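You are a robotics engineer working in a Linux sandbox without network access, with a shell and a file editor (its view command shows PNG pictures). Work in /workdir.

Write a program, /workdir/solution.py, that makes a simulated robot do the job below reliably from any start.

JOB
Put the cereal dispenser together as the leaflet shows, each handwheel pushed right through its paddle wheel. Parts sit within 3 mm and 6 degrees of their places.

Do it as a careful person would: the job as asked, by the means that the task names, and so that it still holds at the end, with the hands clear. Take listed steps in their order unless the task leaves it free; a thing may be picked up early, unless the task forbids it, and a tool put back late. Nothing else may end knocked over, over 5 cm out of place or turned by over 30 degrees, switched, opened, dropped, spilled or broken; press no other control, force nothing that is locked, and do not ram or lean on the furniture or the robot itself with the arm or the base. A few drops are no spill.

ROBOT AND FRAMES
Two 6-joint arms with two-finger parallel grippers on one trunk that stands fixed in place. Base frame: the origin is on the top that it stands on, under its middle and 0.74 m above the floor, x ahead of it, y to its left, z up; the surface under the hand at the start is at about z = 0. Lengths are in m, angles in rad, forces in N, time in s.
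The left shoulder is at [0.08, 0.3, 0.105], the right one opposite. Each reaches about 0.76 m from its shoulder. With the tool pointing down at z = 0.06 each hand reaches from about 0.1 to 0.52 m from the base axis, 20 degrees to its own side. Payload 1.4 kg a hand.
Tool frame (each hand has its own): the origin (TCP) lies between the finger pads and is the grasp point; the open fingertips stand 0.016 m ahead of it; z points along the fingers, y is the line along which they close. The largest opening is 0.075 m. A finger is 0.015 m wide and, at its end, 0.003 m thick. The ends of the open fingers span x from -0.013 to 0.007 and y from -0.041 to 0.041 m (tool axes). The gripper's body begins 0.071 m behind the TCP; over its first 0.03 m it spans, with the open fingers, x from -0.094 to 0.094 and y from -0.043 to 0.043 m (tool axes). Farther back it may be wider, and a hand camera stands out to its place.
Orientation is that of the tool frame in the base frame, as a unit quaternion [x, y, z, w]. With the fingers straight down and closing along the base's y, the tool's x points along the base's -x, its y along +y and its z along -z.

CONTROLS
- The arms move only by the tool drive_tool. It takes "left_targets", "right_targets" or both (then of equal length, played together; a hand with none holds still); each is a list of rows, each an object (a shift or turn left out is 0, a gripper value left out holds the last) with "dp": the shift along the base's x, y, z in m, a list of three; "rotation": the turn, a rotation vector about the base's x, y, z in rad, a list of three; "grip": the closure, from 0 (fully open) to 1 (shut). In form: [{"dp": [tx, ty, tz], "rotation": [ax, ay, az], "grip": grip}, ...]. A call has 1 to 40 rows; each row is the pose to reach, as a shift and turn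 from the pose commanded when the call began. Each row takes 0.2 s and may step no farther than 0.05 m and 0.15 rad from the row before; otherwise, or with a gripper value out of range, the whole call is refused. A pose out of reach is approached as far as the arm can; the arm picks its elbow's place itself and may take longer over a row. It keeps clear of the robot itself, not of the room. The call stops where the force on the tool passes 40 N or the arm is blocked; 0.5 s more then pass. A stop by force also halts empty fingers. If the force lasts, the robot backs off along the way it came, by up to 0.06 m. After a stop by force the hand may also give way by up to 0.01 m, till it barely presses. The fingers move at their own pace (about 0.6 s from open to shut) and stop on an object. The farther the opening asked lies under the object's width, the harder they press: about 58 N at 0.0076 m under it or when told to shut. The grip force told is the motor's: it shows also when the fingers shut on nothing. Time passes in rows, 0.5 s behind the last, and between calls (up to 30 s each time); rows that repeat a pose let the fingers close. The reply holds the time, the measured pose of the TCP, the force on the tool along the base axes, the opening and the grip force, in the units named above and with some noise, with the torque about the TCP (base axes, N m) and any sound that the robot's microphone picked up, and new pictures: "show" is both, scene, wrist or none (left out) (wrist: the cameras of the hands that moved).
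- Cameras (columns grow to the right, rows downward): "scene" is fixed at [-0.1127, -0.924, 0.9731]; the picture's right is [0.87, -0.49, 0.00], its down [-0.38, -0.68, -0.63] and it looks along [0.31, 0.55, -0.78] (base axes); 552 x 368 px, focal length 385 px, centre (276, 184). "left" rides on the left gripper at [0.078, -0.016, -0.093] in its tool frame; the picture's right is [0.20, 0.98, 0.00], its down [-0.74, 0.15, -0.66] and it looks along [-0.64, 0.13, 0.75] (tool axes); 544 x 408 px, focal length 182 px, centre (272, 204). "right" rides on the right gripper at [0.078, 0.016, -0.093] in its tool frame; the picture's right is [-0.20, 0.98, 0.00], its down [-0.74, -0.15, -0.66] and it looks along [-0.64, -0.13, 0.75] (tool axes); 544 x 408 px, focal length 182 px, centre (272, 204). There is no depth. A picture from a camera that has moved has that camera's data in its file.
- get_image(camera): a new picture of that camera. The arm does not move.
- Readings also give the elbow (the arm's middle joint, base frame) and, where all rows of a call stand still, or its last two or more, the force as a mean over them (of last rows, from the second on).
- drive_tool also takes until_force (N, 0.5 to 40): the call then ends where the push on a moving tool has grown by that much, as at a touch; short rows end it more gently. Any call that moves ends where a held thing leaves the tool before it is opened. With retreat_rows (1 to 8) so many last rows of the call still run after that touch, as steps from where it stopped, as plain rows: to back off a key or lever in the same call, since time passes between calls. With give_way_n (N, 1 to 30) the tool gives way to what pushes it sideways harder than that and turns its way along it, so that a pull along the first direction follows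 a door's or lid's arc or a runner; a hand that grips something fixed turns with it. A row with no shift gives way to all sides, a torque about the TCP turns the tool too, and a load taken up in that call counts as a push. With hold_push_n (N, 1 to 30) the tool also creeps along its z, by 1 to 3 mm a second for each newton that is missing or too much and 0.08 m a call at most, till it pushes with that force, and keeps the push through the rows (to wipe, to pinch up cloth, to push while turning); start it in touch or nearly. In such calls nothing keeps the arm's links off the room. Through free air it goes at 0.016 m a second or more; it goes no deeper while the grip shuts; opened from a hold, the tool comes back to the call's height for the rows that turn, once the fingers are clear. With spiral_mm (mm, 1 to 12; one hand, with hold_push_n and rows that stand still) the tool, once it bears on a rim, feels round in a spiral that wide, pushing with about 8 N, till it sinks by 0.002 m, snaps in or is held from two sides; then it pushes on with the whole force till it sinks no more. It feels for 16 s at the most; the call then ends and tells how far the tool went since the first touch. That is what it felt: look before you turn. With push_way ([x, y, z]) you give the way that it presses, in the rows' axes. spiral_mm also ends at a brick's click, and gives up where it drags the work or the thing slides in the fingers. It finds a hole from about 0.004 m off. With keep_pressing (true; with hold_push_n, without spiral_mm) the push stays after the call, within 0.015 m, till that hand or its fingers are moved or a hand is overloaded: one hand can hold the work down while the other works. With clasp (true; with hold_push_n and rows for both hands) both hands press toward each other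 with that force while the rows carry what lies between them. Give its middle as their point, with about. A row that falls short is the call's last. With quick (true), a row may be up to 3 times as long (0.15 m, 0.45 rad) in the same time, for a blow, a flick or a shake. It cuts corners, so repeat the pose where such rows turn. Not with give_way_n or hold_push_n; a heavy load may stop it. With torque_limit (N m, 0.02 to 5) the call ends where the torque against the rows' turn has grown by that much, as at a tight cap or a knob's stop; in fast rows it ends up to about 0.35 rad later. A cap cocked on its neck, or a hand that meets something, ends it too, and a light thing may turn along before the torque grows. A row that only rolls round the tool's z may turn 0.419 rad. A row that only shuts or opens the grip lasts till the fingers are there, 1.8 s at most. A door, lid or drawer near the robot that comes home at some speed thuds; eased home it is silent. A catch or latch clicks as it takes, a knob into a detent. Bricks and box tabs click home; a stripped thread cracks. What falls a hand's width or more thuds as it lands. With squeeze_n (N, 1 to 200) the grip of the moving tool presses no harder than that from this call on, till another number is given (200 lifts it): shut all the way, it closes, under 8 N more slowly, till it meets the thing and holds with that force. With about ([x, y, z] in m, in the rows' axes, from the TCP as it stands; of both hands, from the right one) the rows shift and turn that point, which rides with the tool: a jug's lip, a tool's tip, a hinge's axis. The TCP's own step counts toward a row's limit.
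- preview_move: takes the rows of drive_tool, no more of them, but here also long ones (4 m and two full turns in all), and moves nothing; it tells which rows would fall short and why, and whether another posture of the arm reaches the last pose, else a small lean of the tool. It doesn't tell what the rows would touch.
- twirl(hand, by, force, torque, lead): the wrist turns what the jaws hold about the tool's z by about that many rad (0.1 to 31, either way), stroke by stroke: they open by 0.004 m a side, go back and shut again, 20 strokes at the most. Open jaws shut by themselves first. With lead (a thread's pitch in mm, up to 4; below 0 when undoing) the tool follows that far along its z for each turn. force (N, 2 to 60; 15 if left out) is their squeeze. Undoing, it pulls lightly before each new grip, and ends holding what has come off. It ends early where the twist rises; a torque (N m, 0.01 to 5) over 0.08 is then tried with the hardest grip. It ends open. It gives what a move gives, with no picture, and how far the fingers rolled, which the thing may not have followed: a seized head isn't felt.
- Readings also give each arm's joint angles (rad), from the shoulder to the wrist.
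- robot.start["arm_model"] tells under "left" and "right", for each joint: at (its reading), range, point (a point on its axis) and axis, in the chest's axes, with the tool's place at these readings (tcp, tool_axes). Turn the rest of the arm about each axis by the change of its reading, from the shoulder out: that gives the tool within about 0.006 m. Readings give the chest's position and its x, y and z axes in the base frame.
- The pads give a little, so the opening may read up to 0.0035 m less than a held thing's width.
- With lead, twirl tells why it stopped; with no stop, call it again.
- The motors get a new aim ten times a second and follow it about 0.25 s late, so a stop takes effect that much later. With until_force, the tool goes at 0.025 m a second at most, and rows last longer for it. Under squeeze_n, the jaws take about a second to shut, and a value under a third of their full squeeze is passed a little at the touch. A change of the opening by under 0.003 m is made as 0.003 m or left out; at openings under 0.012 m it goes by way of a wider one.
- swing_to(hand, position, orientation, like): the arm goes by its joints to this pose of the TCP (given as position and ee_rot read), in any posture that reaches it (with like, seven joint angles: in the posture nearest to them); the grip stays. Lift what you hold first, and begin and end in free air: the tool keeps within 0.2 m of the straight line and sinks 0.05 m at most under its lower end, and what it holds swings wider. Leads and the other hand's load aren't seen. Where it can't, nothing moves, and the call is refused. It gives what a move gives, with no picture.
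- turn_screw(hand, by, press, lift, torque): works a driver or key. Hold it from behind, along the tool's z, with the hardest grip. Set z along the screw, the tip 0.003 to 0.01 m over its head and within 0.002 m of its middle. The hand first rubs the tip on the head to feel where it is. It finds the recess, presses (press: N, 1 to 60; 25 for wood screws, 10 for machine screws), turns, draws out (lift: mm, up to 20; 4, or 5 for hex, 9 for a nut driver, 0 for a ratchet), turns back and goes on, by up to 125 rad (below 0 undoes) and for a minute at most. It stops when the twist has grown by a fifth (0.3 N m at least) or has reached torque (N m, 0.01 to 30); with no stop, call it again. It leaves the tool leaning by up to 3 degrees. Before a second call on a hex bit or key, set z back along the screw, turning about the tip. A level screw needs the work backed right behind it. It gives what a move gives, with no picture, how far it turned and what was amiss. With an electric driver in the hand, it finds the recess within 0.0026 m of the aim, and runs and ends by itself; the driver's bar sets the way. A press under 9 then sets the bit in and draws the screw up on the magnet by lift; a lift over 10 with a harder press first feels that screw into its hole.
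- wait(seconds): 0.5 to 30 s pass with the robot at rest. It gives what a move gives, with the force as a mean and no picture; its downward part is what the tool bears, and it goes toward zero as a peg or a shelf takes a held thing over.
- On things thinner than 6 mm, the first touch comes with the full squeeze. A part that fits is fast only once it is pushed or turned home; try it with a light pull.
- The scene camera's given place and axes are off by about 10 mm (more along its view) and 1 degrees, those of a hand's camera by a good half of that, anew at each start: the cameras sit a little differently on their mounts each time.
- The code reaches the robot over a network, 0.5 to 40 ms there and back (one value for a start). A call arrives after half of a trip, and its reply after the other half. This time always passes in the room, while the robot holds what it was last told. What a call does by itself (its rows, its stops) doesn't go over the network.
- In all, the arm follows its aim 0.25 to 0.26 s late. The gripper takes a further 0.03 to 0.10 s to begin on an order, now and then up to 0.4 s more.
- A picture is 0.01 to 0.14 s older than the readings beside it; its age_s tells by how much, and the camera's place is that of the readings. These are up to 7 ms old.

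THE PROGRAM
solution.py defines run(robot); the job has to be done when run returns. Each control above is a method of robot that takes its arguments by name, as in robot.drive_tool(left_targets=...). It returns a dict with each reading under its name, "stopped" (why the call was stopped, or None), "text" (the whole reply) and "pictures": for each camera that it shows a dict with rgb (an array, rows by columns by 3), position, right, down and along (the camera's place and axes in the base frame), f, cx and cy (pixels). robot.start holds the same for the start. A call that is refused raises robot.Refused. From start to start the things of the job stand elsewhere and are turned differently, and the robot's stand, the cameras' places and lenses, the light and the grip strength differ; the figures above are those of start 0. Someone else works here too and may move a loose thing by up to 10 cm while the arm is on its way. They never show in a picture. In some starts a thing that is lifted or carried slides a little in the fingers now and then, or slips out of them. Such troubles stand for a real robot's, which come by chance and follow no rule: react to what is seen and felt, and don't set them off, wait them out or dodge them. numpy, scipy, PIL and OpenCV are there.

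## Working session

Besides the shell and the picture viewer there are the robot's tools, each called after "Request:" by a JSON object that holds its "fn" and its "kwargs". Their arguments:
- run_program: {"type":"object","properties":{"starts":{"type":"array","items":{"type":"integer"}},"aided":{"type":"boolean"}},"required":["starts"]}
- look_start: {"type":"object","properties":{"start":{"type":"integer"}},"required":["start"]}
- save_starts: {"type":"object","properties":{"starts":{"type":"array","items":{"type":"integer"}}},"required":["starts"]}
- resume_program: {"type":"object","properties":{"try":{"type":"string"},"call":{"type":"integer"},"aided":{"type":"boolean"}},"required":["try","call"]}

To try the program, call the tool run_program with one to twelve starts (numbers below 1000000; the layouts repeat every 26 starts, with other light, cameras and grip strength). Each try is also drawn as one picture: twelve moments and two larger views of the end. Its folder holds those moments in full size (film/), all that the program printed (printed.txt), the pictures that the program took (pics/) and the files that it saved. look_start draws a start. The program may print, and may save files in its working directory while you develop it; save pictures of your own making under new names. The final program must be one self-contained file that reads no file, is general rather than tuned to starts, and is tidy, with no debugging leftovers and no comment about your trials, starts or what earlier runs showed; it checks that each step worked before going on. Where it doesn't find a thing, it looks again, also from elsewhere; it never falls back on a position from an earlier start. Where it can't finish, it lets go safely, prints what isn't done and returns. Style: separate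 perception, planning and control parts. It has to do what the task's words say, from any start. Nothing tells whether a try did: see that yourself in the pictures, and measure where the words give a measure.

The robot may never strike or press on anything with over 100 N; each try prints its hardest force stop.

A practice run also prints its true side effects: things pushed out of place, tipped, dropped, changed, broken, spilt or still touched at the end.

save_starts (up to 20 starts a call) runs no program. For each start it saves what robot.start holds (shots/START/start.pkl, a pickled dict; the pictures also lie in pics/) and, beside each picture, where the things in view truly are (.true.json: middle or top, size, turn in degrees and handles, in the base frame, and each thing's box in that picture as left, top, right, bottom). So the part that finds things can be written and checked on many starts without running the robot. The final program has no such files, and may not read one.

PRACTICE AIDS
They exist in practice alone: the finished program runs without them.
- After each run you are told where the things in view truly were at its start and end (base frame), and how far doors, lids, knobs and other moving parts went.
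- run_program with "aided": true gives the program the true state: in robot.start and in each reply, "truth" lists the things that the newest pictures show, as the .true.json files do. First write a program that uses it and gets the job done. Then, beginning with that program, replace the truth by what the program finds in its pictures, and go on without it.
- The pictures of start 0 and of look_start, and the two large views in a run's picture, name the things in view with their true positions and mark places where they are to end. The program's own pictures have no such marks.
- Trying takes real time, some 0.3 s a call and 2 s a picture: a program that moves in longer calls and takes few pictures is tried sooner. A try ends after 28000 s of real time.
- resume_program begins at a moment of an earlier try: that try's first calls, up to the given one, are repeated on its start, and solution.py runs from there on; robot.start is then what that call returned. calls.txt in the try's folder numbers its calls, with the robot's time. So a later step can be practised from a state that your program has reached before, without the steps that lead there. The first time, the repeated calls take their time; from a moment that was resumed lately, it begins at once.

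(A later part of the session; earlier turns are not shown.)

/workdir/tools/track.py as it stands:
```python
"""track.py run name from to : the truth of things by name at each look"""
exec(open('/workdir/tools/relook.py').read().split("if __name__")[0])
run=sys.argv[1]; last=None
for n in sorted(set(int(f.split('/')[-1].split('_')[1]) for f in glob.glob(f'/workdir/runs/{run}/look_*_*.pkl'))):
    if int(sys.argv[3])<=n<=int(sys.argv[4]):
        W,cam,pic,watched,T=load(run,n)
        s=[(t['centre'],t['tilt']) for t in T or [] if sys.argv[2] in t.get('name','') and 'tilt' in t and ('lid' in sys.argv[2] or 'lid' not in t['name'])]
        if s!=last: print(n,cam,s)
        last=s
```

```bash
cd /workdir; grep -h " AB \|^AB" runs/102_*/log.txt | head -120; grep -c AB runs/102_*/log.txt
```

```text
418   884 AB 0 0.0 1.7 -2.2 6 3.6 3.6 3.8 3.8 5.6
424   894 AB 0 4.0 1.7 -2.2 4 0.9 1.0
433   917 AB 1 2.0 3.6 1.0 6 3.4 3.1 3.4 3.4 3.3
440   930 AB 1 0.0 3.6 1.0 1 -1.1 -1.3
448   950 AB 2 4.0 -0.7 0.2 5 1.8 2.9 3.7 3.5 1.7
457   966 AB 2 2.0 -0.7 0.2 4 0.6 1.4 0.7
501  1061 AB 0 0.0 -1.1 -1.4 6 4.1 4.3 4.7 4.8 4.0
512  1090 AB 0 4.0 -1.1 -1.4 6 4.8 4.4 4.7 4.6 4.5
521  1108 AB 0 2.0 -1.1 -1.5 2 0.4 3.8 2.3 0.3
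529  1129 AB 1 0.0 -2.0 1.8 4 2.4 4.3 4.4 2.4 2.4
544  1166 AB 1 2.0 -2.0 1.8 5 7.7 9.3 7.5 7.6 7.6
555  1194 AB 1 4.0 -2.0 1.8 5 7.6 7.4 7.6 7.5 7.3
565  1220 AB 2 4.0 1.1 0.3 6 8.7 7.7 7.1 7.2 7.4
580  1257 AB 2 2.0 1.1 0.3 6 8.1 8.2 7.7 7.8 7.9
599  1304 AB 2 0.0 1.1 0.3 6 8.7 7.6 7.6 7.5 7.4
362   774 AB 0 2.0 0.5 1.4 2 -0.6 -0.1
373   808 AB 1 0.0 -0.2 -1.9 0 -1.6 3.7 4.1 4.5 -1.9
380   824 AB 1 2.0 -0.2 -1.9 0 -2.1 -1.3
390   850 AB 2 0.0 1.2 0.1 6 3.3 2.0 1.7 3.9 4.1
441   957 AB 0 2.0 0.2 1.4 2 -0.2 3.7 3.9 3.4 -0.2
446   965 AB 0 0.0 0.2 1.4 3 0.5 0.3
454   986 AB 1 4.0 -2.3 -0.1 6 3.9 3.4 3.8 3.7 3.5
462  1007 AB 1 0.0 -2.3 -0.1 5 2.1 3.4 1.6 1.5 2.0
470  1028 AB 1 2.0 -2.3 -0.1 5 2.1 3.8 3.7 2.6 1.8
475  1035 AB 2 2.0 0.6 0.2 3 0.2 0.3
429   914 AB 0 0.0 -3.1 0.0 1 -1.3 3.6 3.5 3.0 -2.0
442   946 AB 0 4.0 -3.1 -0.0 6 3.9 3.6 4.3 4.4 4.1
451   970 AB 0 2.0 -3.1 -0.0 5 2.0 1.3 2.6 3.6 1.9
460   993 AB 1 4.0 1.1 1.3 5 1.7 1.3 1.6 1.4 1.6
468  1014 AB 2 0.0 2.2 1.7 6 3.8 3.5 4.1 3.8 3.6
477  1038 AB 2 4.0 2.2 1.7 4 1.6 1.7 2.7 2.1 1.4
522  1129 AB 0 2.0 0.4 0.4 3 1.4 2.4 1.1
530  1146 AB 1 0.0 -0.7 -1.0 1 -0.8 2.9 2.1 -0.5
539  1170 AB 1 4.0 -0.7 -1.0 5 4.5 2.7 3.3 3.6 4.1
547  1191 AB 1 2.0 -0.7 -1.0 3 1.6 5.3 4.8 4.9 1.6
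557  1218 AB 2 4.0 -2.3 -1.1 6 4.9 4.6 5.2 5.3 4.9
565  1239 AB 2 2.0 -2.3 -1.1 6 4.7 5.2 4.0 3.3 5.0
574  1262 AB 2 0.0 -2.3 -1.1 5 3.3 4.6 3.1 2.8 3.0
458  1012 AB 0 0.0 1.8 -2.2 6 3.3 2.5 3.0 2.9 2.8
466  1034 AB 0 4.0 1.8 -2.2 6 3.4 3.6 3.8 3.6 3.8
475  1050 AB 0 2.0 1.8 -2.2 3 0.1 2.3 0.8
484  1074 AB 1 2.0 1.9 -1.5 6 4.3 4.0 3.7 4.0 4.1
494  1092 AB 1 4.0 1.9 -1.5 2 0.6 2.5 0.1
503  1109 AB 2 4.0 -0.3 -1.0 10 1.2 1.8 0.5
360   739 AB 0 4.0 2.7 -0.5 4 1.1 0.3
372   760 AB 1 0.0 -0.2 -0.0 4 1.7 1.0
377   767 AB 2 0.0 0.4 -0.0 4 0.4 0.1
415   842 AB 0 0.0 1.8 -2.1 0 -1.2 -1.3
426   862 AB 1 2.0 3.6 1.1 1 -1.4 -0.4
435   886 AB 2 4.0 -0.7 0.1 7 5.4 1.5 3.3 2.9 5.4
332   788 AB 0 4.0 0.0 -0.9 3 0.7 3.2 3.5 1.7 0.8
346   820 AB 0 0.0 0.0 -0.9 4 0.7 3.4 2.4 1.7 1.2
355   844 AB 0 2.0 0.0 -0.9 5 1.4 2.6 3.0 3.1 1.3
361   855 AB 1 4.0 0.2 -1.5 4 0.8 2.3 0.9
370   876 AB 2 4.0 0.4 1.6 4 0.8 1.3 1.4 1.2
412   952 AB 0 4.0 -0.5 -0.0 0 -1.5 -1.6
417   960 AB 1 2.0 0.6 -2.2 0 -1.7 -1.6
425   981 AB 2 4.0 -0.6 0.6 6 4.4 2.8 1.9 2.1 3.9
433   999 AB 2 0.0 -0.6 0.6 2 -0.3 3.7 1.3 -0.1
441  1020 AB 2 2.0 -0.6 0.6 4 1.6 3.6 2.0 1.6 1.4
362   784 AB 0 4.0 2.7 -0.5 2 0.2 4.1 4.5 0.1
369   799 AB 0 0.0 2.7 -0.5 1 -0.8 2.1 2.5 -0.7
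378   822 AB 1 0.0 -0.2 -0.0 2 0.7 4.3 4.5 4.3 0.6
387   846 AB 1 4.0 -0.2 -0.0 3 1.6 2.7 2.9 2.1 1.6
395   864 AB 1 2.0 -0.2 -0.0 2 0.4 2.2 2.5 0.3
403   884 AB 2 0.0 0.4 -0.0 6 4.6 4.6 4.7 4.7 4.6
411   902 AB 2 4.0 0.4 -0.0 3 1.3 2.1 2.8 1.1
457  1004 AB 0 2.0 -0.5 0.8 7 4.4 3.7 4.6 4.2 4.3
466  1027 AB 0 4.0 -0.5 0.8 6 4.4 4.1 4.3 4.6 4.1
474  1048 AB 0 0.0 -0.6 0.8 4 2.3 4.3 4.0 2.2 2.4
483  1071 AB 1 0.0 -1.8 1.2 6 4.1 4.2 3.9 3.6 4.1
492  1094 AB 1 2.0 -1.8 1.2 6 4.5 4.2 4.4 4.5 4.2
501  1117 AB 1 4.0 -1.8 1.2 6 4.5 3.7 4.6 4.4 4.3
509  1138 AB 2 2.0 -1.4 1.2 6 3.7 3.9 4.0 4.3 6.4
520  1165 AB 2 4.0 -1.4 1.2 6 4.7 4.2 4.7 4.7 4.6
528  1186 AB 2 0.0 -1.4 1.2 5 2.2 4.2 4.0 3.9 2.7
345   698 AB 0 2.0 -1.3 0.9 6 0.1 0.8
351   709 AB 1 0.0 -0.6 -1.4 1 -3.4 -3.3
357   720 AB 2 4.0 2.1 0.1 5 -0.6 0.1
396   794 AB 0 0.0 -0.8 1.5 1 0.1 0.2
404   811 AB 1 4.0 0.1 -1.8 2 0.6 6.5 2.3 0.8
413   834 AB 1 0.0 0.1 -1.8 6 5.4 4.9 5.9 5.0 5.0
423   851 AB 1 2.0 0.1 -1.8 2 0.6 4.2 0.8
431   868 AB 2 4.0 0.8 0.7 1 0.9 2.7 1.3 0.1
439   881 AB 2 0.0 0.8 0.6 0 -1.0 -0.6
406   852 AB 0 2.0 0.5 -1.1 6 1.2 1.0
416   870 AB 1 0.0 0.5 -0.1 4 -0.0 -0.8
424   891 AB 2 2.0 -1.8 3.0 6 1.4 3.5 1.8 2.0 1.4
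433   914 AB 2 0.0 -1.8 3.0 6 1.8 1.7 1.8 1.5 1.5
482  1014 AB 0 4.0 2.1 0.6 2 0.3 4.1 5.2 3.0 0.3
492  1035 AB 0 0.0 2.1 0.6 1 -0.4 2.3 2.4 -0.1
503  1064 AB 1 4.0 0.9 -2.2 5 3.1 4.7 4.7 2.0 2.4
511  1079 AB 1 0.0 0.9 -2.2 3 0.9 2.4 1.0
522  1108 AB 2 4.0 -0.6 -1.2 3 1.6 4.9 3.7 3.0 1.3
532  1134 AB 2 0.0 -0.7 -1.2 6 4.6 4.0 4.7 4.3 4.5
540  1152 AB 2 2.0 -0.7 -1.2 1 -0.7 5.1 2.7 -0.7
363   780 AB 0 4.0 0.9 2.6 8 4.7 2.5 2.6 3.3 4.5
371   796 AB 0 0.0 0.9 2.6 4 0.9 1.3 0.5
382   825 AB 1 0.0 -0.0 -0.2 5 2.2 3.6 3.4 3.6 2.6
391   850 AB 1 4.0 -0.0 -0.2 6 4.3 1.6 3.2 3.7 3.5
403   880 AB 2 0.0 0.1 0.4 6 4.7 4.8 5.1 4.5 4.7
412   903 AB 2 4.0 0.1 0.4 2 0.1 4.0 3.7 2.0 0.5
422   922 AB 2 2.0 0.1 0.4 2 0.5 2.6 0.7
461   996 AB 0 2.0 -1.1 -0.2 3 0.9 0.6
471  1023 AB 1 2.0 -0.1 -0.1 6 4.9 2.3 3.2 4.6 4.5
480  1046 AB 2 4.0 0.3 -4.1 6 4.8 5.1 5.2 5.0 5.1
488  1067 AB 2 0.0 0.3 -4.1 6 4.7 5.1 5.2 5.1 5.1
497  1091 AB 2 2.0 0.3 -4.1 6 4.9 5.0 4.9 5.3 5.0
439   942 AB 0 2.0 0.1 1.4 3 0.1 3.4 0.2
446   955 AB 0 0.0 0.1 1.4 4 1.3 1.6 1.1
454   976 AB 1 4.0 -2.3 -0.3 6 4.1 4.0 4.3 4.6 3.9
465  1002 AB 1 0.0 -2.3 -0.3 3 0.8 3.2 2.0 1.7 0.5
470  1010 AB 1 2.0 -2.3 -0.3 3 1.0 1.0
476  1020 AB 2 2.0 0.6 0.2 3 1.2 1.6 1.1
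522  1124 AB 0 4.0 -0.6 0.3 6 4.5 4.7 5.4 4.9 4.4
530  1141 AB 0 2.0 -0.6 0.3 1 -0.2 4.3 2.9 -0.2
538  1162 AB 0 0.0 -0.6 0.3 2 0.2 4.7 2.8 1.4 0.3
547  1185 AB 1 4.0 -1.0 -2.9 3 2.1 2.2 3.0 3.2 2.1
555  1206 AB 2 2.0 0.8 0.3 3 1.1 4.5 4.8 2.6 1.1
564  1230 AB 2 0.0 0.8 0.3 1 0.0 4.5 4.4 2.5 0.0
runs/102_start462/log.txt:15
runs/102_start463/log.txt:10
runs/102_start464/log.txt:13
runs/102_start465/log.txt:6
runs/102_start466/log.txt:6
runs/102_start467/log.txt:10
runs/102_start468/log.txt:16
runs/102_start469/log.txt:9
runs/102_start470/log.txt:11
runs/102_start471/log.txt:12
runs/102_start473/log.txt:13
```

```bash
cd /workdir; python3 - <<'E'
import glob,re,collections
R=collections.defaultdict(list)
for f in sorted(glob.glob('runs/102_*/log.txt')):
    for l in open(f):
        p=l.split()
        if len(p)>3 and p[2]=='AB':
            back=float(p[4]); z=float(p[7]); zs=[float(x) for x in p[9:]]
            if zs[0]<2.5: continue
            R[back].append((zs[-1]<2.5,len(zs)-1,float(p[5]),float(p[6])))
for b in sorted(R):
    r=R[b]; print(b,len(r),sum(x[0] for x in r)/len(r), sum(x[1] for x in r)/len(r))
E
sed -n '/^5[0-9][0-9] /,$p' runs/102_start465/log.txt | cut -c1-220 | head -120
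```

```text
0.0 26 0.46153846153846156 2.923076923076923
2.0 22 0.5909090909090909 2.590909090909091
4.0 28 0.42857142857142855 2.7857142857142856
500  1103  look right  !pawh 0.12/159 ho 0.58/152
500  1103    misfit@10 0.8 -1.3 [ 0.5  0.5 -1.5  0.5 -0.2  0.2]
501  1106   glide err [-0.1 -1.   2. ] [-0.3  0.  -0.4] F [-1.0, 1.4, -0.9]
501  1106    misfit@2 3.4 1.8 [ 2.7  1.7  1.8 -0.  -0.3 -0.4]
502  1109   circle 11 F [0.9, -1.2, -3.9]
502  1109    misfit@2 2.7 0.5 [ 0.5 -2.4  0.5 -0.2  0.1  0.4]
503  1109  look right  !pawh 0.14/192 ho 0.58/151
503  1109    misfit@2 2.2 1.2 [ 0.7 -1.7  1.1 -0.  -0.1  0.5]
503  1109 AB 2 4.0 -0.3 -1.0 10 1.2 1.8 0.5
503  1109    misfit@0 2.2 3.2 [ 0.7 -1.7  3.1 -0.  -0.1  0.5]
504  1111   glide err [ 0.6 -0.7  1.9] [ 0.1 -0.3 -0.4] F [-0.9, -1.0, -2.9]
505  1113   glide err [-0.7 -0.2  0.6] [-0.   0.   0.1] F [0.6, 0.4, -1.2]
505  1113    misfit@10 1.0 0.6 [ 0.2 -0.9  0.6 -0.  -0.   0.1]
506  1116   glide err [ 0.5 -0.7  0.4] [-0.1  0.  -0.4] F [-0.3, -0.8, -2.1]
506  1116    misfit@10 1.3 0.4 [ 0.9  0.6  0.4 -0.  -0.1 -0.4]
507  1118   glide err [ 0.4 -0.7  0.3] [-0.1  0.  -0.4] F [-0.1, -1.0, -2.3]
507  1118    misfit@10 1.3 0.3 [ 0.9  0.5  0.3 -0.  -0.  -0.4]
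508  1121   glide err [-0.   0.4  0.3] [0. 0. 0.] F [0.7, -0.8, -0.6]
508  1121    misfit@11 0.4 0.3 [-0.4 -0.1  0.3 -0.   0.   0. ]
509  1121  look right  !pawh 0.23/169 ho 0.52/151
509  1121    misfit@11 2.4 0.6 [ 0.2  2.2  0.3  0.9 -0.3  0.3]
510  1124   glide err [-0.   0.1 -0. ] [-0.2 -0.5  0.2] F [-0.3, -1.5, -3.8]
510  1124    misfit@11 1.0 0.0 [ 0.4  0.7 -0.1  0.4 -0.2  0.2]
511  1124  look right  !pawh 0.13/169 ho 0.57/154
511  1124    misfit@11 2.1 0.6 [ 0.3  1.8  0.2  0.9 -0.4  0.6]
512  1127   glide err [0.5 0.5 0.8] [ 0.  -0.2  0.1] F [0.5, -0.4, -2.6]
512  1127    misfit@11 1.0 0.8 [-0.4  0.8  0.8  0.2 -0.   0.1]
513  1127  look right  !pawh 0.10/179 ho 0.57/155
513  1127    misfit@11 1.7 1.5 [-0.2  1.5  1.3  0.6 -0.2  0.3]
514  1130   glide err [-0.  -0.3  0. ] [-0.3  0.4 -0.2] F [0.2, 0.6, -0.7]
514  1130    misfit@2 1.5 -0.0 [ 0.8  1.1 -0.2 -0.4 -0.2 -0.2]
515  1130  look right  !pawh 0.14/220 ho 0.60/152
515  1130    misfit@2 0.9 2.2 [ 0.4  0.3  2.1 -0.6  0.  -0.6]
516  1133   glide err [1.6 0.5 4.6] [ 1.  -0.6 -0.6] F [0.0, 1.0, 0.2]
516  1133    misfit@0 4.8 3.5 [-2.3  3.7  3.1  0.7  1.  -0.6]
517  1136   circle 11 F [1.5, -2.0, -1.7]
517  1136    misfit@0 6.3 3.5 [-4.5  4.1  3.   0.9  1.2  0.3]
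518  1141   circle 17 F [0.2, -1.2, -3.6]
518  1141    misfit@0 7.4 3.2 [-4.1  6.   2.7  1.   1.1 -0.3]
519  1146   circle 22 F [0.0, 2.8, 2.1]
520  1146  look right  !pawh 0.14/238 ho 0.59/421
520  1146    misfit@0 10.2 4.8 [-2.5  9.7  4.   3.2  0.   0.2]
520  1146    misfit@0 10.2 4.8 [-2.5  9.7  4.   3.2  0.   0.2]
521  1148   glide err [-0.5 -0.5 -1.5] [ 0.1  0.3 -0.2] F [-0.1, -0.6, -2.7]
522  1151   glide err [ 0.9 -0.8  1.1] [ 0.  -0.4 -0.4] F [-0.6, 1.2, -2.1]
522  1151    misfit@10 2.4 1.3 [ 0.9  2.   1.2  0.4  0.  -0.4]
523  1153   glide err [ 0.8 -0.3  1. ] [ 0.2 -0.2 -0.3] F [-2.1, 0.6, -3.0]
523  1153    misfit@10 1.6 1.3 [ 0.1  1.5  1.2  0.2  0.1 -0.3]
524  1156   glide err [0.6 0.8 0.9] [ 0.2  0.2 -0.1] F [0.2, 0.4, -1.7]
524  1156    misfit@10 1.4 1.2 [-1.2  0.5  1.1 -0.1  0.2 -0.1]
525  1158   glide err [0.1 0.4 0.5] [0.4 0.  0. ] F [-0.8, 0.0, -2.2]
525  1158    misfit@11 1.3 0.9 [-1.2  0.1  0.8 -0.   0.4  0. ]
526  1158  look right  !pawh 0.13/219 ho 0.51/152
526  1158    misfit@11 2.2 2.2 [-0.7 -1.5  2.  -0.6  0.4 -0.8]
527  1161   glide err [ 0.  -0.2  1.2] [ 0.4  0.  -0.4] F [-0.5, 1.1, 0.5]
527  1161    misfit@11 0.9 1.6 [-0.5  0.4  1.5  0.   0.4 -0.4]
528  1161  look right  !pawh 0.12/220 ho 0.63/416
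528  1161    misfit@11 4.3 3.3 [-0.3  4.2  2.8  2.   0.1 -0.1]
529  1164   glide err [1.6 0.1 2.5] [ 0.4 -0.9 -0.4] F [-0.5, 2.7, 1.0]
529  1164    misfit@11 4.0 3.1 [-0.5  3.7  2.9  0.9  0.3 -0.4]
530  1167   glide err [1.2 0.9 2.1] [ 0.3 -0.9 -0.2] F [-1.1, -0.8, -3.0]
530  1167    misfit@11 3.6 2.6 [-1.2  3.3  2.4  0.9  0.2 -0.2]
531  1170   glide err [1.1 0.6 1.7] [ 0.4 -0.5  0.1] F [0.5, 0.2, -0.4]
531  1170    misfit@12 2.6 2.3 [-1.2  2.2  2.1  0.5  0.3  0.1]
532  1172   glide err [0.8 0.2 1.4] [ 0.2 -0.3 -0.1] F [1.1, 0.1, 0.0]
532  1172    misfit@12 1.6 1.7 [-0.5  1.5  1.6  0.3  0.2 -0.1]
533  1172  look right  !pawh 0.15/222 ho 0.54/152
533  1172    misfit@12 0.8 2.8 [-0.5  0.   2.7 -0.1  0.3 -0.4]
534  1176   glide err [-0.2  2.2  4.7] [ 1.  -0.6  0. ] F [-0.8, 0.6, 1.8]
534  1176    misfit@2 6.6 6.0 [-3.7  5.4  5.6  0.7  0.9  0. ]
535  1179   circle 11 F [1.3, -0.4, 1.2]
535  1179    misfit@2 8.2 6.2 [-5.   5.7  5.8  0.6  1.1  0.9]
536  1184   circle 17 F [-0.3, -0.7, 1.8]
536  1184    misfit@2 8.7 6.2 [-5.5  6.2  5.7  0.7  1.2  0.5]
537  1189   circle 22 F [-0.6, 2.6, 4.1]
538  1189  look right  !pawh 0.13/239 ho 0.55/356
538  1189    misfit@2 14.9 8.1 [-3.5 13.8  7.4  2.6 -0.  -1.1]
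538  1189    misfit@0 14.9 10.1 [-3.5 13.8  9.4  2.6 -0.  -1.1]
539  1191   glide err [-0.2  0.6  0.9] [0.2 0.  0.1] F [-0.2, 1.3, 1.0]
540  1194   glide err [4.6 2.6 2.1] [ 0.5 -1.  -0.7] F [0.3, 0.5, -1.5]
540  1194    misfit@10 8.5 3.1 [-2.9  7.5  2.7  1.1  0.4 -0.7]
541  1197   glide err [4.7 1.3 2.4] [ 0.5 -0.9 -0.5] F [0.3, 1.4, 0.0]
541  1197    misfit@10 7.5 3.4 [-1.6  7.1  3.   1.   0.5 -0.5]
542  1200   glide err [3.6 1.8 2.4] [ 0.5 -0.9 -0.3] F [1.8, 1.2, 1.8]
542  1200    misfit@10 6.4 3.2 [-2.1  5.9  2.9  1.   0.4 -0.3]
543  1202   glide err [3.4 1.7 2.2] [ 0.4 -0.9 -0.2] F [2.4, 0.3, 0.7]
543  1202    misfit@11 6.0 2.9 [-1.9  5.6  2.6  1.   0.3 -0.2]
544  1205   glide err [3.2 1.2 2.2] [ 0.4 -0.9 -0.3] F [2.5, 1.9, 0.6]
544  1205    misfit@11 5.8 2.9 [-1.4  5.4  2.6  1.   0.3 -0.3]
545  1208   glide err [2.7 0.9 2.2] [ 0.4 -0.8 -0.3] F [1.4, 1.5, -0.1]
545  1208    misfit@11 5.0 2.9 [-1.1  4.7  2.6  0.8  0.3 -0.3]
546  1210   glide err [1.8 0.6 2.6] [ 0.4 -0.8 -0.2] F [0.8, 0.8, 0.7]
546  1210    misfit@11 3.9 3.3 [-1.1  3.7  3.   0.9  0.3 -0.2]
547  1213   glide err [ 2.3 -0.2  2. ] [ 0.4 -0.7 -0.4] F [1.2, 2.2, 2.4]
547  1213    misfit@12 4.2 2.6 [-0.1  4.   2.4  0.7  0.3 -0.4]
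548  1215   glide err [1.1 0.8 2.3] [ 0.4 -0.6 -0. ] F [2.6, 0.4, 0.8]
548  1215    misfit@12 2.7 2.9 [-1.3  2.4  2.7  0.6  0.3 -0. ]
549  1218   glide err [1.  0.7 1.8] [ 0.3 -0.6 -0.1] F [2.0, 0.2, 0.0]
549  1218    misfit@13 2.5 2.3 [-1.   2.3  2.1  0.6  0.2 -0.1]
550  1220   glide err [0.8 0.7 1.5] [ 0.3 -0.6 -0.1] F [2.5, -0.2, 0.7]
550  1220    misfit@13 2.4 1.9 [-1.   2.1  1.7  0.6  0.2 -0.1]
551  1220  look right  ho 0.38/187
551  1220    misfit@13 6.0 2.6 [-0.6  5.9  2.4  0.6 -0.   0.2]
552  1224   glide err [4.1 0.7 1.5] [ 0.1 -0.6  0. ] F [3.4, 1.6, 4.5]
552  1224    misfit@14 5.3 1.9 [-0.3  5.3  1.7  0.6  0.1  0. ]
553  1226   glide err [3.6 0.3 1. ] [ 0.4 -0.6 -0.2] F [4.2, -0.7, 2.8]
553  1226    misfit@14 5.1 1.7 [-0.5  4.9  1.5  0.6  0.3 -0.2]
554  1229   glide err [2.1 0.5 0.7] [ 0.1 -0.6 -0.3] F [3.3, 0.1, 1.8]
554  1229    misfit@15 3.7 1.1 [-0.4  3.5  0.9  0.6  0.1 -0.3]
554  1229 TROUBLE the hopper does not come in line with its place T [-63.9  -3.2 245. ] yaw -1 tilt 9 z [0.171, 0.318] bel [2. 7. 2.] st [0.286, -0.183]
555  1229  look right  !pawh 0.31/211 ho 0.37/187
556  1229  look right  !pawh 0.32/210 ho 0.38/188
557  1229  look scene 
557  1229 CHECKPOINT 
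557  1229 MOVE hopper right 2.7 seat [ 36. -18.  84.  74. 108.  26.] [ 36. -21.  90.  71. 107.  26.] plan 0s
558  1231   travel err 12 False
559  1231  look right  !st 0.30/14 !pawh 0.24/193 ho 0.41/189
560  1235   travel err 4 True
561  1238   glide err [3.9 1.4 3.7] [ 0.8 -1.2 -0.4] F [3.4, 0.3, 0.7]
561  1238    misfit@10 7.5 5.0 [-2.2  6.9  4.5  1.3  0.6 -0.4]
```

```bash
cd /workdir; grep -E "^(4[5-9][0-9]) " runs/102_start465/log.txt | grep -v "glide err\|misfit@1" | cut -c1-200 | head -90; python3 tools/track.py 102_start465 chute 440 720 | head -70
```

```text
453   996  look right  ho 0.63/147
454   999    misfit@2 3.3 2.5 [ 2.2  2.3  2.4  0.2  0.4 -0.2]
455  1002   circle 11 F [-0.5, -1.6, -3.4]
455  1002    misfit@2 2.2 3.0 [-0.1  1.7  2.7  0.2  0.9  0.9]
456  1007   circle 17 F [-1.2, -1.9, -4.4]
456  1007    misfit@2 2.7 2.9 [0.6 2.3 2.7 0.2 0.7 0.6]
457  1012   circle 22 F [-1.7, 3.2, 3.4]
457  1012    misfit@2 2.3 2.8 [-0.6  2.   2.6  0.1  0.7 -0.3]
458  1012  look right  ho 0.62/146
458  1012    misfit@2 2.9 3.3 [-1.1  2.6  3.   0.5  0.7 -0.1]
458  1012 AB 0 0.0 1.8 -2.2 6 3.3 2.5 3.0 2.9 2.8
458  1012    misfit@0 2.9 5.3 [-1.1  2.6  5.   0.5  0.7 -0.1]
461  1017  look right  ho 0.64/147
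462  1020    misfit@2 3.1 3.6 [ 1.3  2.9  3.4  0.4  0.3 -0. ]
463  1024   circle 11 F [0.6, -1.9, -2.6]
463  1024    misfit@2 1.9 3.8 [0.2 1.5 3.5 0.7 0.5 0.6]
464  1028   circle 17 F [-0.6, -1.7, -3.6]
464  1028    misfit@2 2.8 3.6 [ 1.1  2.5  3.4  0.8  0.3 -0. ]
465  1034   circle 22 F [0.1, 1.5, 2.0]
465  1034    misfit@2 3.7 3.8 [ 1.4  2.9  3.6  0.6  0.3 -0.8]
466  1034  look right  ho 0.60/146
466  1034    misfit@2 3.7 3.4 [ 1.2  2.9  3.2  0.6  0.2 -0.8]
466  1034 AB 0 4.0 1.8 -2.2 6 3.4 3.6 3.8 3.6 3.8
466  1034    misfit@0 3.7 5.4 [ 1.2  2.9  5.2  0.6  0.2 -0.8]
470  1041  look right  ho 0.61/145
472  1044  look right  ho 0.58/146
473  1047    misfit@2 4.1 2.3 [ 1.1  3.9  2.1  0.3  0.5 -0.1]
474  1050   circle 11 F [0.7, -1.3, -3.1]
474  1050    misfit@2 1.5 0.8 [-0.6  0.7  0.7 -0.   0.4  1. ]
475  1050  look right  !pawh 0.15/211 ho 0.58/146
475  1050    misfit@2 1.0 0.1 [-0.1 -0.3 -0.1 -0.5  0.5  1. ]
475  1050 AB 0 2.0 1.8 -2.2 3 0.1 2.3 0.8
475  1050    misfit@0 1.0 2.1 [-0.1 -0.3  1.9 -0.5  0.5  1. ]
479  1057  look right  !pawh 0.13/180 ho 0.61/145
480  1060    misfit@2 4.3 4.0 [-0.2  4.3  3.7  0.4  0.5 -0. ]
481  1064   circle 11 F [0.4, -0.8, -2.3]
481  1064    misfit@2 4.0 3.7 [-0.4  3.7  3.4  0.6  0.5  0.4]
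482  1068   circle 17 F [0.0, -0.3, -0.7]
482  1068    misfit@2 4.7 4.0 [-3.1  3.1  3.6  0.5  0.8  0.5]
483  1074   circle 22 F [-0.4, 0.9, 0.8]
483  1074    misfit@2 4.5 4.1 [-1.   4.   3.8  0.6  0.7 -0.6]
484  1074  look right  !pawh 0.15/204 ho 0.62/147
484  1074    misfit@2 5.0 4.3 [-1.8  4.4  3.9  0.9  0.8 -0.5]
484  1074 AB 1 2.0 1.9 -1.5 6 4.3 4.0 3.7 4.0 4.1
484  1074    misfit@0 5.0 6.3 [-1.8  4.4  5.9  0.9  0.8 -0.5]
488  1081  look right  !pawh 0.15/180 ho 0.56/146
491  1086  look right  !pawh 0.13/186 ho 0.54/146
492  1089    misfit@2 3.7 2.5 [ 1.5  3.4  2.5  0.1  0.1 -0.1]
493  1092   circle 11 F [-0.3, -1.7, -3.7]
493  1092    misfit@2 1.2 0.1 [ 0.2 -0.5  0.1  0.   0.2  0.9]
494  1092  look right  !pawh 0.13/217 ho 0.58/146
494  1092    misfit@2 0.7 0.6 [-0.2  0.1  0.4 -0.   0.6  0.8]
494  1092 AB 1 4.0 1.9 -1.5 2 0.6 2.5 0.1
494  1092    misfit@0 0.7 2.6 [-0.2  0.1  2.4 -0.   0.6  0.8]
498  1100  look right  !pawh 0.13/186 ho 0.60/151
443 right [([0.28, -0.122, 0.139], 0), ([0.294, -0.241, 0.139], 0)]
494 right [([0.279, -0.122, 0.139], 0), ([0.294, -0.241, 0.139], 0)]
520 right [([0.28, -0.122, 0.139], 0), ([0.294, -0.241, 0.139], 0)]
526 right [([0.279, -0.123, 0.139], 0), ([0.294, -0.241, 0.139], 0)]
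538 right [([0.278, -0.122, 0.139], 0), ([0.293, -0.241, 0.139], 0)]
551 right [([0.275, -0.122, 0.143], 8), ([0.293, -0.241, 0.139], 0)]
555 right [([0.274, -0.122, 0.143], 9), ([0.292, -0.242, 0.139], 0)]
559 right [([0.265, -0.125, 0.151], 27), ([0.292, -0.242, 0.139], 0)]
569 right [([0.276, -0.122, 0.141], 3), ([0.292, -0.241, 0.139], 0)]
572 right [([0.276, -0.122, 0.14], 2), ([0.292, -0.241, 0.139], 0)]
577 right [([0.276, -0.122, 0.14], 3), ([0.292, -0.242, 0.14], 3)]
590 right [([0.276, -0.122, 0.14], 2), ([0.292, -0.242, 0.14], 1)]
595 right [([0.276, -0.122, 0.14], 4), ([0.291, -0.242, 0.14], 3)]
602 right [([0.276, -0.122, 0.14], 2), ([0.292, -0.242, 0.14], 2)]
607 right [([0.276, -0.122, 0.14], 3), ([0.292, -0.242, 0.14], 3)]
615 right [([0.276, -0.122, 0.14], 3), ([0.292, -0.242, 0.14], 2)]
618 right [([0.277, -0.122, 0.139], 0), ([0.292, -0.241, 0.139], 0)]
623 right [([0.278, -0.123, 0.149], 24), ([0.292, -0.241, 0.139], 0)]
643 right [([0.479, -0.163, 0.033], 0), ([0.291, -0.242, 0.139], 0)]
```

```bash
cd /workdir; grep -E "^(4[2-5][0-9]) " runs/102_start465/log.txt | grep -v "glide err\|misfit@1" | cut -c1-200 | head -40; python3 tools/track.py 102_start465 "cereal hopper" 440 720 | head -70; RAW=1 COLS=3 python3 tools/relook.py 102_start465 494,503,520,538,555,623
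```

```text
420   936   travel err 5 False
421   936  look right  ho 0.41/242
422   939   travel err 1 True
423   939  look right  ho 0.45/496
425   944   grip 0 -> 2.6
427   947  look right  ho 0.46/477
428   951   travel err 4 True
429   951  look right  ho 0.47/485
432   957   grip 15 -> 14.6
434   959  look right  ho 0.45/514
434   959   DONE hopper  T [ 485.9 -236.    65. ] yaw -75 tilt 0 z [0.0, 0.13] bel [ 4.  5. -3.] st [0.286, -0.183]
434   959 CHECKPOINT 
434   959 MOVE hopper right 2.2 seat [-94.  -1. 117.  16.  70. -18.] [ 42. -24.  94.  66. 116.  25.] plan 0s
435   961   travel err 5 False
436   961  look right  ho 0.52/446
437   965   travel err 5 True
438   965  look right  ho 0.60/480
441   973   grip 0 -> 2.6
443   975  look right  ho 0.61/146
444   982   travel err 14 False
445   982  look scene 
446   982  look right  !st 0.00/0 ho 0.60/147
447   985   travel err 7 False
448   985  look right  !st 0.00/0 ho 0.55/145
449   988   travel err 8 True
453   996  look right  ho 0.63/147
454   999    misfit@2 3.3 2.5 [ 2.2  2.3  2.4  0.2  0.4 -0.2]
455  1002   circle 11 F [-0.5, -1.6, -3.4]
455  1002    misfit@2 2.2 3.0 [-0.1  1.7  2.7  0.2  0.9  0.9]
456  1007   circle 17 F [-1.2, -1.9, -4.4]
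456  1007    misfit@2 2.7 2.9 [0.6 2.3 2.7 0.2 0.7 0.6]
457  1012   circle 22 F [-1.7, 3.2, 3.4]
457  1012    misfit@2 2.3 2.8 [-0.6  2.   2.6  0.1  0.7 -0.3]
458  1012  look right  ho 0.62/146
458  1012    misfit@2 2.9 3.3 [-1.1  2.6  3.   0.5  0.7 -0.1]
458  1012 AB 0 0.0 1.8 -2.2 6 3.3 2.5 3.0 2.9 2.8
458  1012    misfit@0 2.9 5.3 [-1.1  2.6  5.   0.5  0.7 -0.1]
443 right [([0.111, -0.688, 0.075], 2), ([0.091, -0.514, 0.065], 0)]
445 scene [([0.359, -0.214, 0.243], 5), ([0.091, -0.514, 0.065], 0)]
448 right [([0.28, -0.133, 0.258], 2), ([0.091, -0.514, 0.065], 0)]
453 right [([0.282, -0.121, 0.242], 1), ([0.091, -0.514, 0.065], 0)]
458 right [([0.283, -0.12, 0.237], 1), ([0.091, -0.514, 0.065], 0)]
461 right [([0.281, -0.123, 0.243], 0), ([0.091, -0.514, 0.065], 0)]
466 right [([0.283, -0.122, 0.237], 0), ([0.091, -0.514, 0.065], 0)]
470 right [([0.281, -0.121, 0.243], 1), ([0.091, -0.514, 0.065], 0)]
472 right [([0.281, -0.121, 0.242], 1), ([0.091, -0.514, 0.065], 0)]
475 right [([0.281, -0.122, 0.234], 1), ([0.091, -0.514, 0.065], 0)]
479 right [([0.28, -0.121, 0.242], 1), ([0.091, -0.514, 0.065], 0)]
484 right [([0.283, -0.12, 0.237], 1), ([0.091, -0.514, 0.065], 0)]
488 right [([0.281, -0.122, 0.242], 1), ([0.091, -0.514, 0.065], 0)]
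491 right [([0.28, -0.121, 0.242], 1), ([0.091, -0.514, 0.065], 0)]
494 right [([0.28, -0.122, 0.233], 1), ([0.091, -0.514, 0.065], 0)]
498 right [([0.279, -0.121, 0.241], 1), ([0.091, -0.514, 0.065], 0)]
500 right [([0.28, -0.121, 0.247], 1), ([0.091, -0.514, 0.065], 0)]
503 right [([0.278, -0.122, 0.241], 1), ([0.091, -0.514, 0.065], 0)]
509 right [([0.279, -0.121, 0.249], 1), ([0.091, -0.514, 0.065], 0)]
511 right [([0.278, -0.121, 0.248], 2), ([0.091, -0.514, 0.065], 0)]
513 right [([0.278, -0.121, 0.249], 3), ([0.091, -0.514, 0.065], 0)]
515 right [([0.279, -0.121, 0.238], 4), ([0.091, -0.514, 0.065], 0)]
520 right [([0.282, -0.118, 0.237], 3), ([0.091, -0.514, 0.065], 0)]
526 right [([0.276, -0.12, 0.245], 6), ([0.091, -0.514, 0.065], 0)]
528 right [([0.277, -0.12, 0.245], 5), ([0.091, -0.514, 0.065], 0)]
533 right [([0.277, -0.121, 0.245], 7), ([0.091, -0.514, 0.065], 0)]
538 right [([0.281, -0.115, 0.238], 7), ([0.091, -0.514, 0.065], 0)]
551 right [([0.275, -0.12, 0.245], 9), ([0.091, -0.514, 0.065], 0)]
555 right [([0.273, -0.12, 0.245], 9), ([0.091, -0.514, 0.065], 0)]
559 right [([0.257, -0.126, 0.257], 11), ([0.091, -0.514, 0.065], 0)]
569 right [([0.276, -0.12, 0.24], 7), ([0.091, -0.514, 0.065], 0)]
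572 right [([0.274, -0.12, 0.239], 5), ([0.091, -0.514, 0.065], 0)]
577 right [([0.271, -0.119, 0.238], 5), ([0.091, -0.514, 0.065], 0)]
590 right [([0.275, -0.119, 0.238], 6), ([0.091, -0.514, 0.065], 0)]
595 right [([0.272, -0.12, 0.238], 7), ([0.091, -0.514, 0.065], 0)]
602 right [([0.275, -0.12, 0.238], 8), ([0.091, -0.514, 0.065], 0)]
607 right [([0.276, -0.119, 0.238], 9), ([0.091, -0.514, 0.065], 0)]
615 right [([0.277, -0.118, 0.238], 9), ([0.091, -0.514, 0.065], 0)]
618 right [([0.28, -0.118, 0.237], 10), ([0.091, -0.514, 0.065], 0)]
623 right [([0.192, -0.022, 0.168], 17), ([0.091, -0.514, 0.065], 0)]
628 right [([0.165, -0.049, 0.158], 25), ([0.091, -0.514, 0.065], 0)]
629 right [([0.164, -0.049, 0.157], 25), ([0.091, -0.514, 0.065], 0)]
633 right [([0.133, -0.06, 0.123], 32), ([0.091, -0.514, 0.065], 0)]
634 right [([0.132, -0.062, 0.123], 33), ([0.091, -0.514, 0.065], 0)]
638 right [([0.113, -0.07, 0.095], 38), ([0.091, -0.514, 0.065], 0)]
643 right [([0.269, -0.566, 0.205], 8), ([0.091, -0.514, 0.065], 0)]
644 right [([0.268, -0.566, 0.205], 8), ([0.091, -0.514, 0.065], 0)]
648 right [([0.251, -0.585, 0.171], 12), ([0.091, -0.514, 0.065], 0)]
649 right [([0.25, -0.583, 0.169], 12), ([0.091, -0.514, 0.065], 0)]
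653 right [([0.22, -0.603, 0.12], 20), ([0.091, -0.514, 0.065], 0)]
654 right [([0.219, -0.603, 0.12], 20), ([0.091, -0.514, 0.065], 0)]
658 right [([0.181, -0.626, 0.085], 26), ([0.091, -0.514, 0.065], 0)]
659 right [([0.179, -0.624, 0.085], 27), ([0.091, -0.514, 0.065], 0)]
660 scene [([0.178, -0.623, 0.085], 27), ([0.091, -0.514, 0.065], 0)]
662 scene [([0.179, -0.633, 0.073], 29), ([0.091, -0.514, 0.065], 0)]
666 right [([0.199, -0.703, 0.073], 19), ([0.091, -0.514, 0.065], 0)]
668 scene [([0.199, -0.702, 0.073], 19), ([0.091, -0.514, 0.065], 0)]
671 right [([0.168, -0.738, 0.073], 19), ([0.091, -0.514, 0.065], 0)]
676 right [([0.176, -0.763, 0.072], 17), ([0.091, -0.514, 0.065], 0)]
681 right [([0.139, -0.771, 0.072], 17), ([0.091, -0.514, 0.065], 0)]
686 right [([0.133, -0.786, 0.073], 19), ([0.091, -0.514, 0.065], 0)]
690 right [([0.084, -0.792, 0.069], 8), ([0.091, -0.514, 0.065], 0)]
696 right [([0.098, -0.8, 0.065], 0), ([0.091, -0.514, 0.065], 0)]
494 br 0.46/15 ch 0.62/204 !grli 0.76/8 !pawh 0.13/217 ho 0.58/146
503 !br 0.49/13 ch 0.62/184 !grli 0.79/13 !pawh 0.14/192 ho 0.58/151
520 br 0.55/25 ch 0.61/230 grli 0.75/14 !pawh 0.14/238 !st 0.62/8 ho 0.59/421
538 br 0.50/44 ch 0.59/256 !grha 0.43/7 grli 0.80/17 !pawh 0.13/239 !st 0.51/9 ho 0.55/356
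555 br 0.66/64 ch 0.58/251 grha 0.66/17 grli 0.64/47 !pawh 0.31/211 !st 0.49/10 ho 0.37/187
623 br 0.48/132 !orha 0.01/69 !ch 0.09/308 !pawh 0.12/238 orli 0.54/62 st 0.39/29 ho 0.44/442
```

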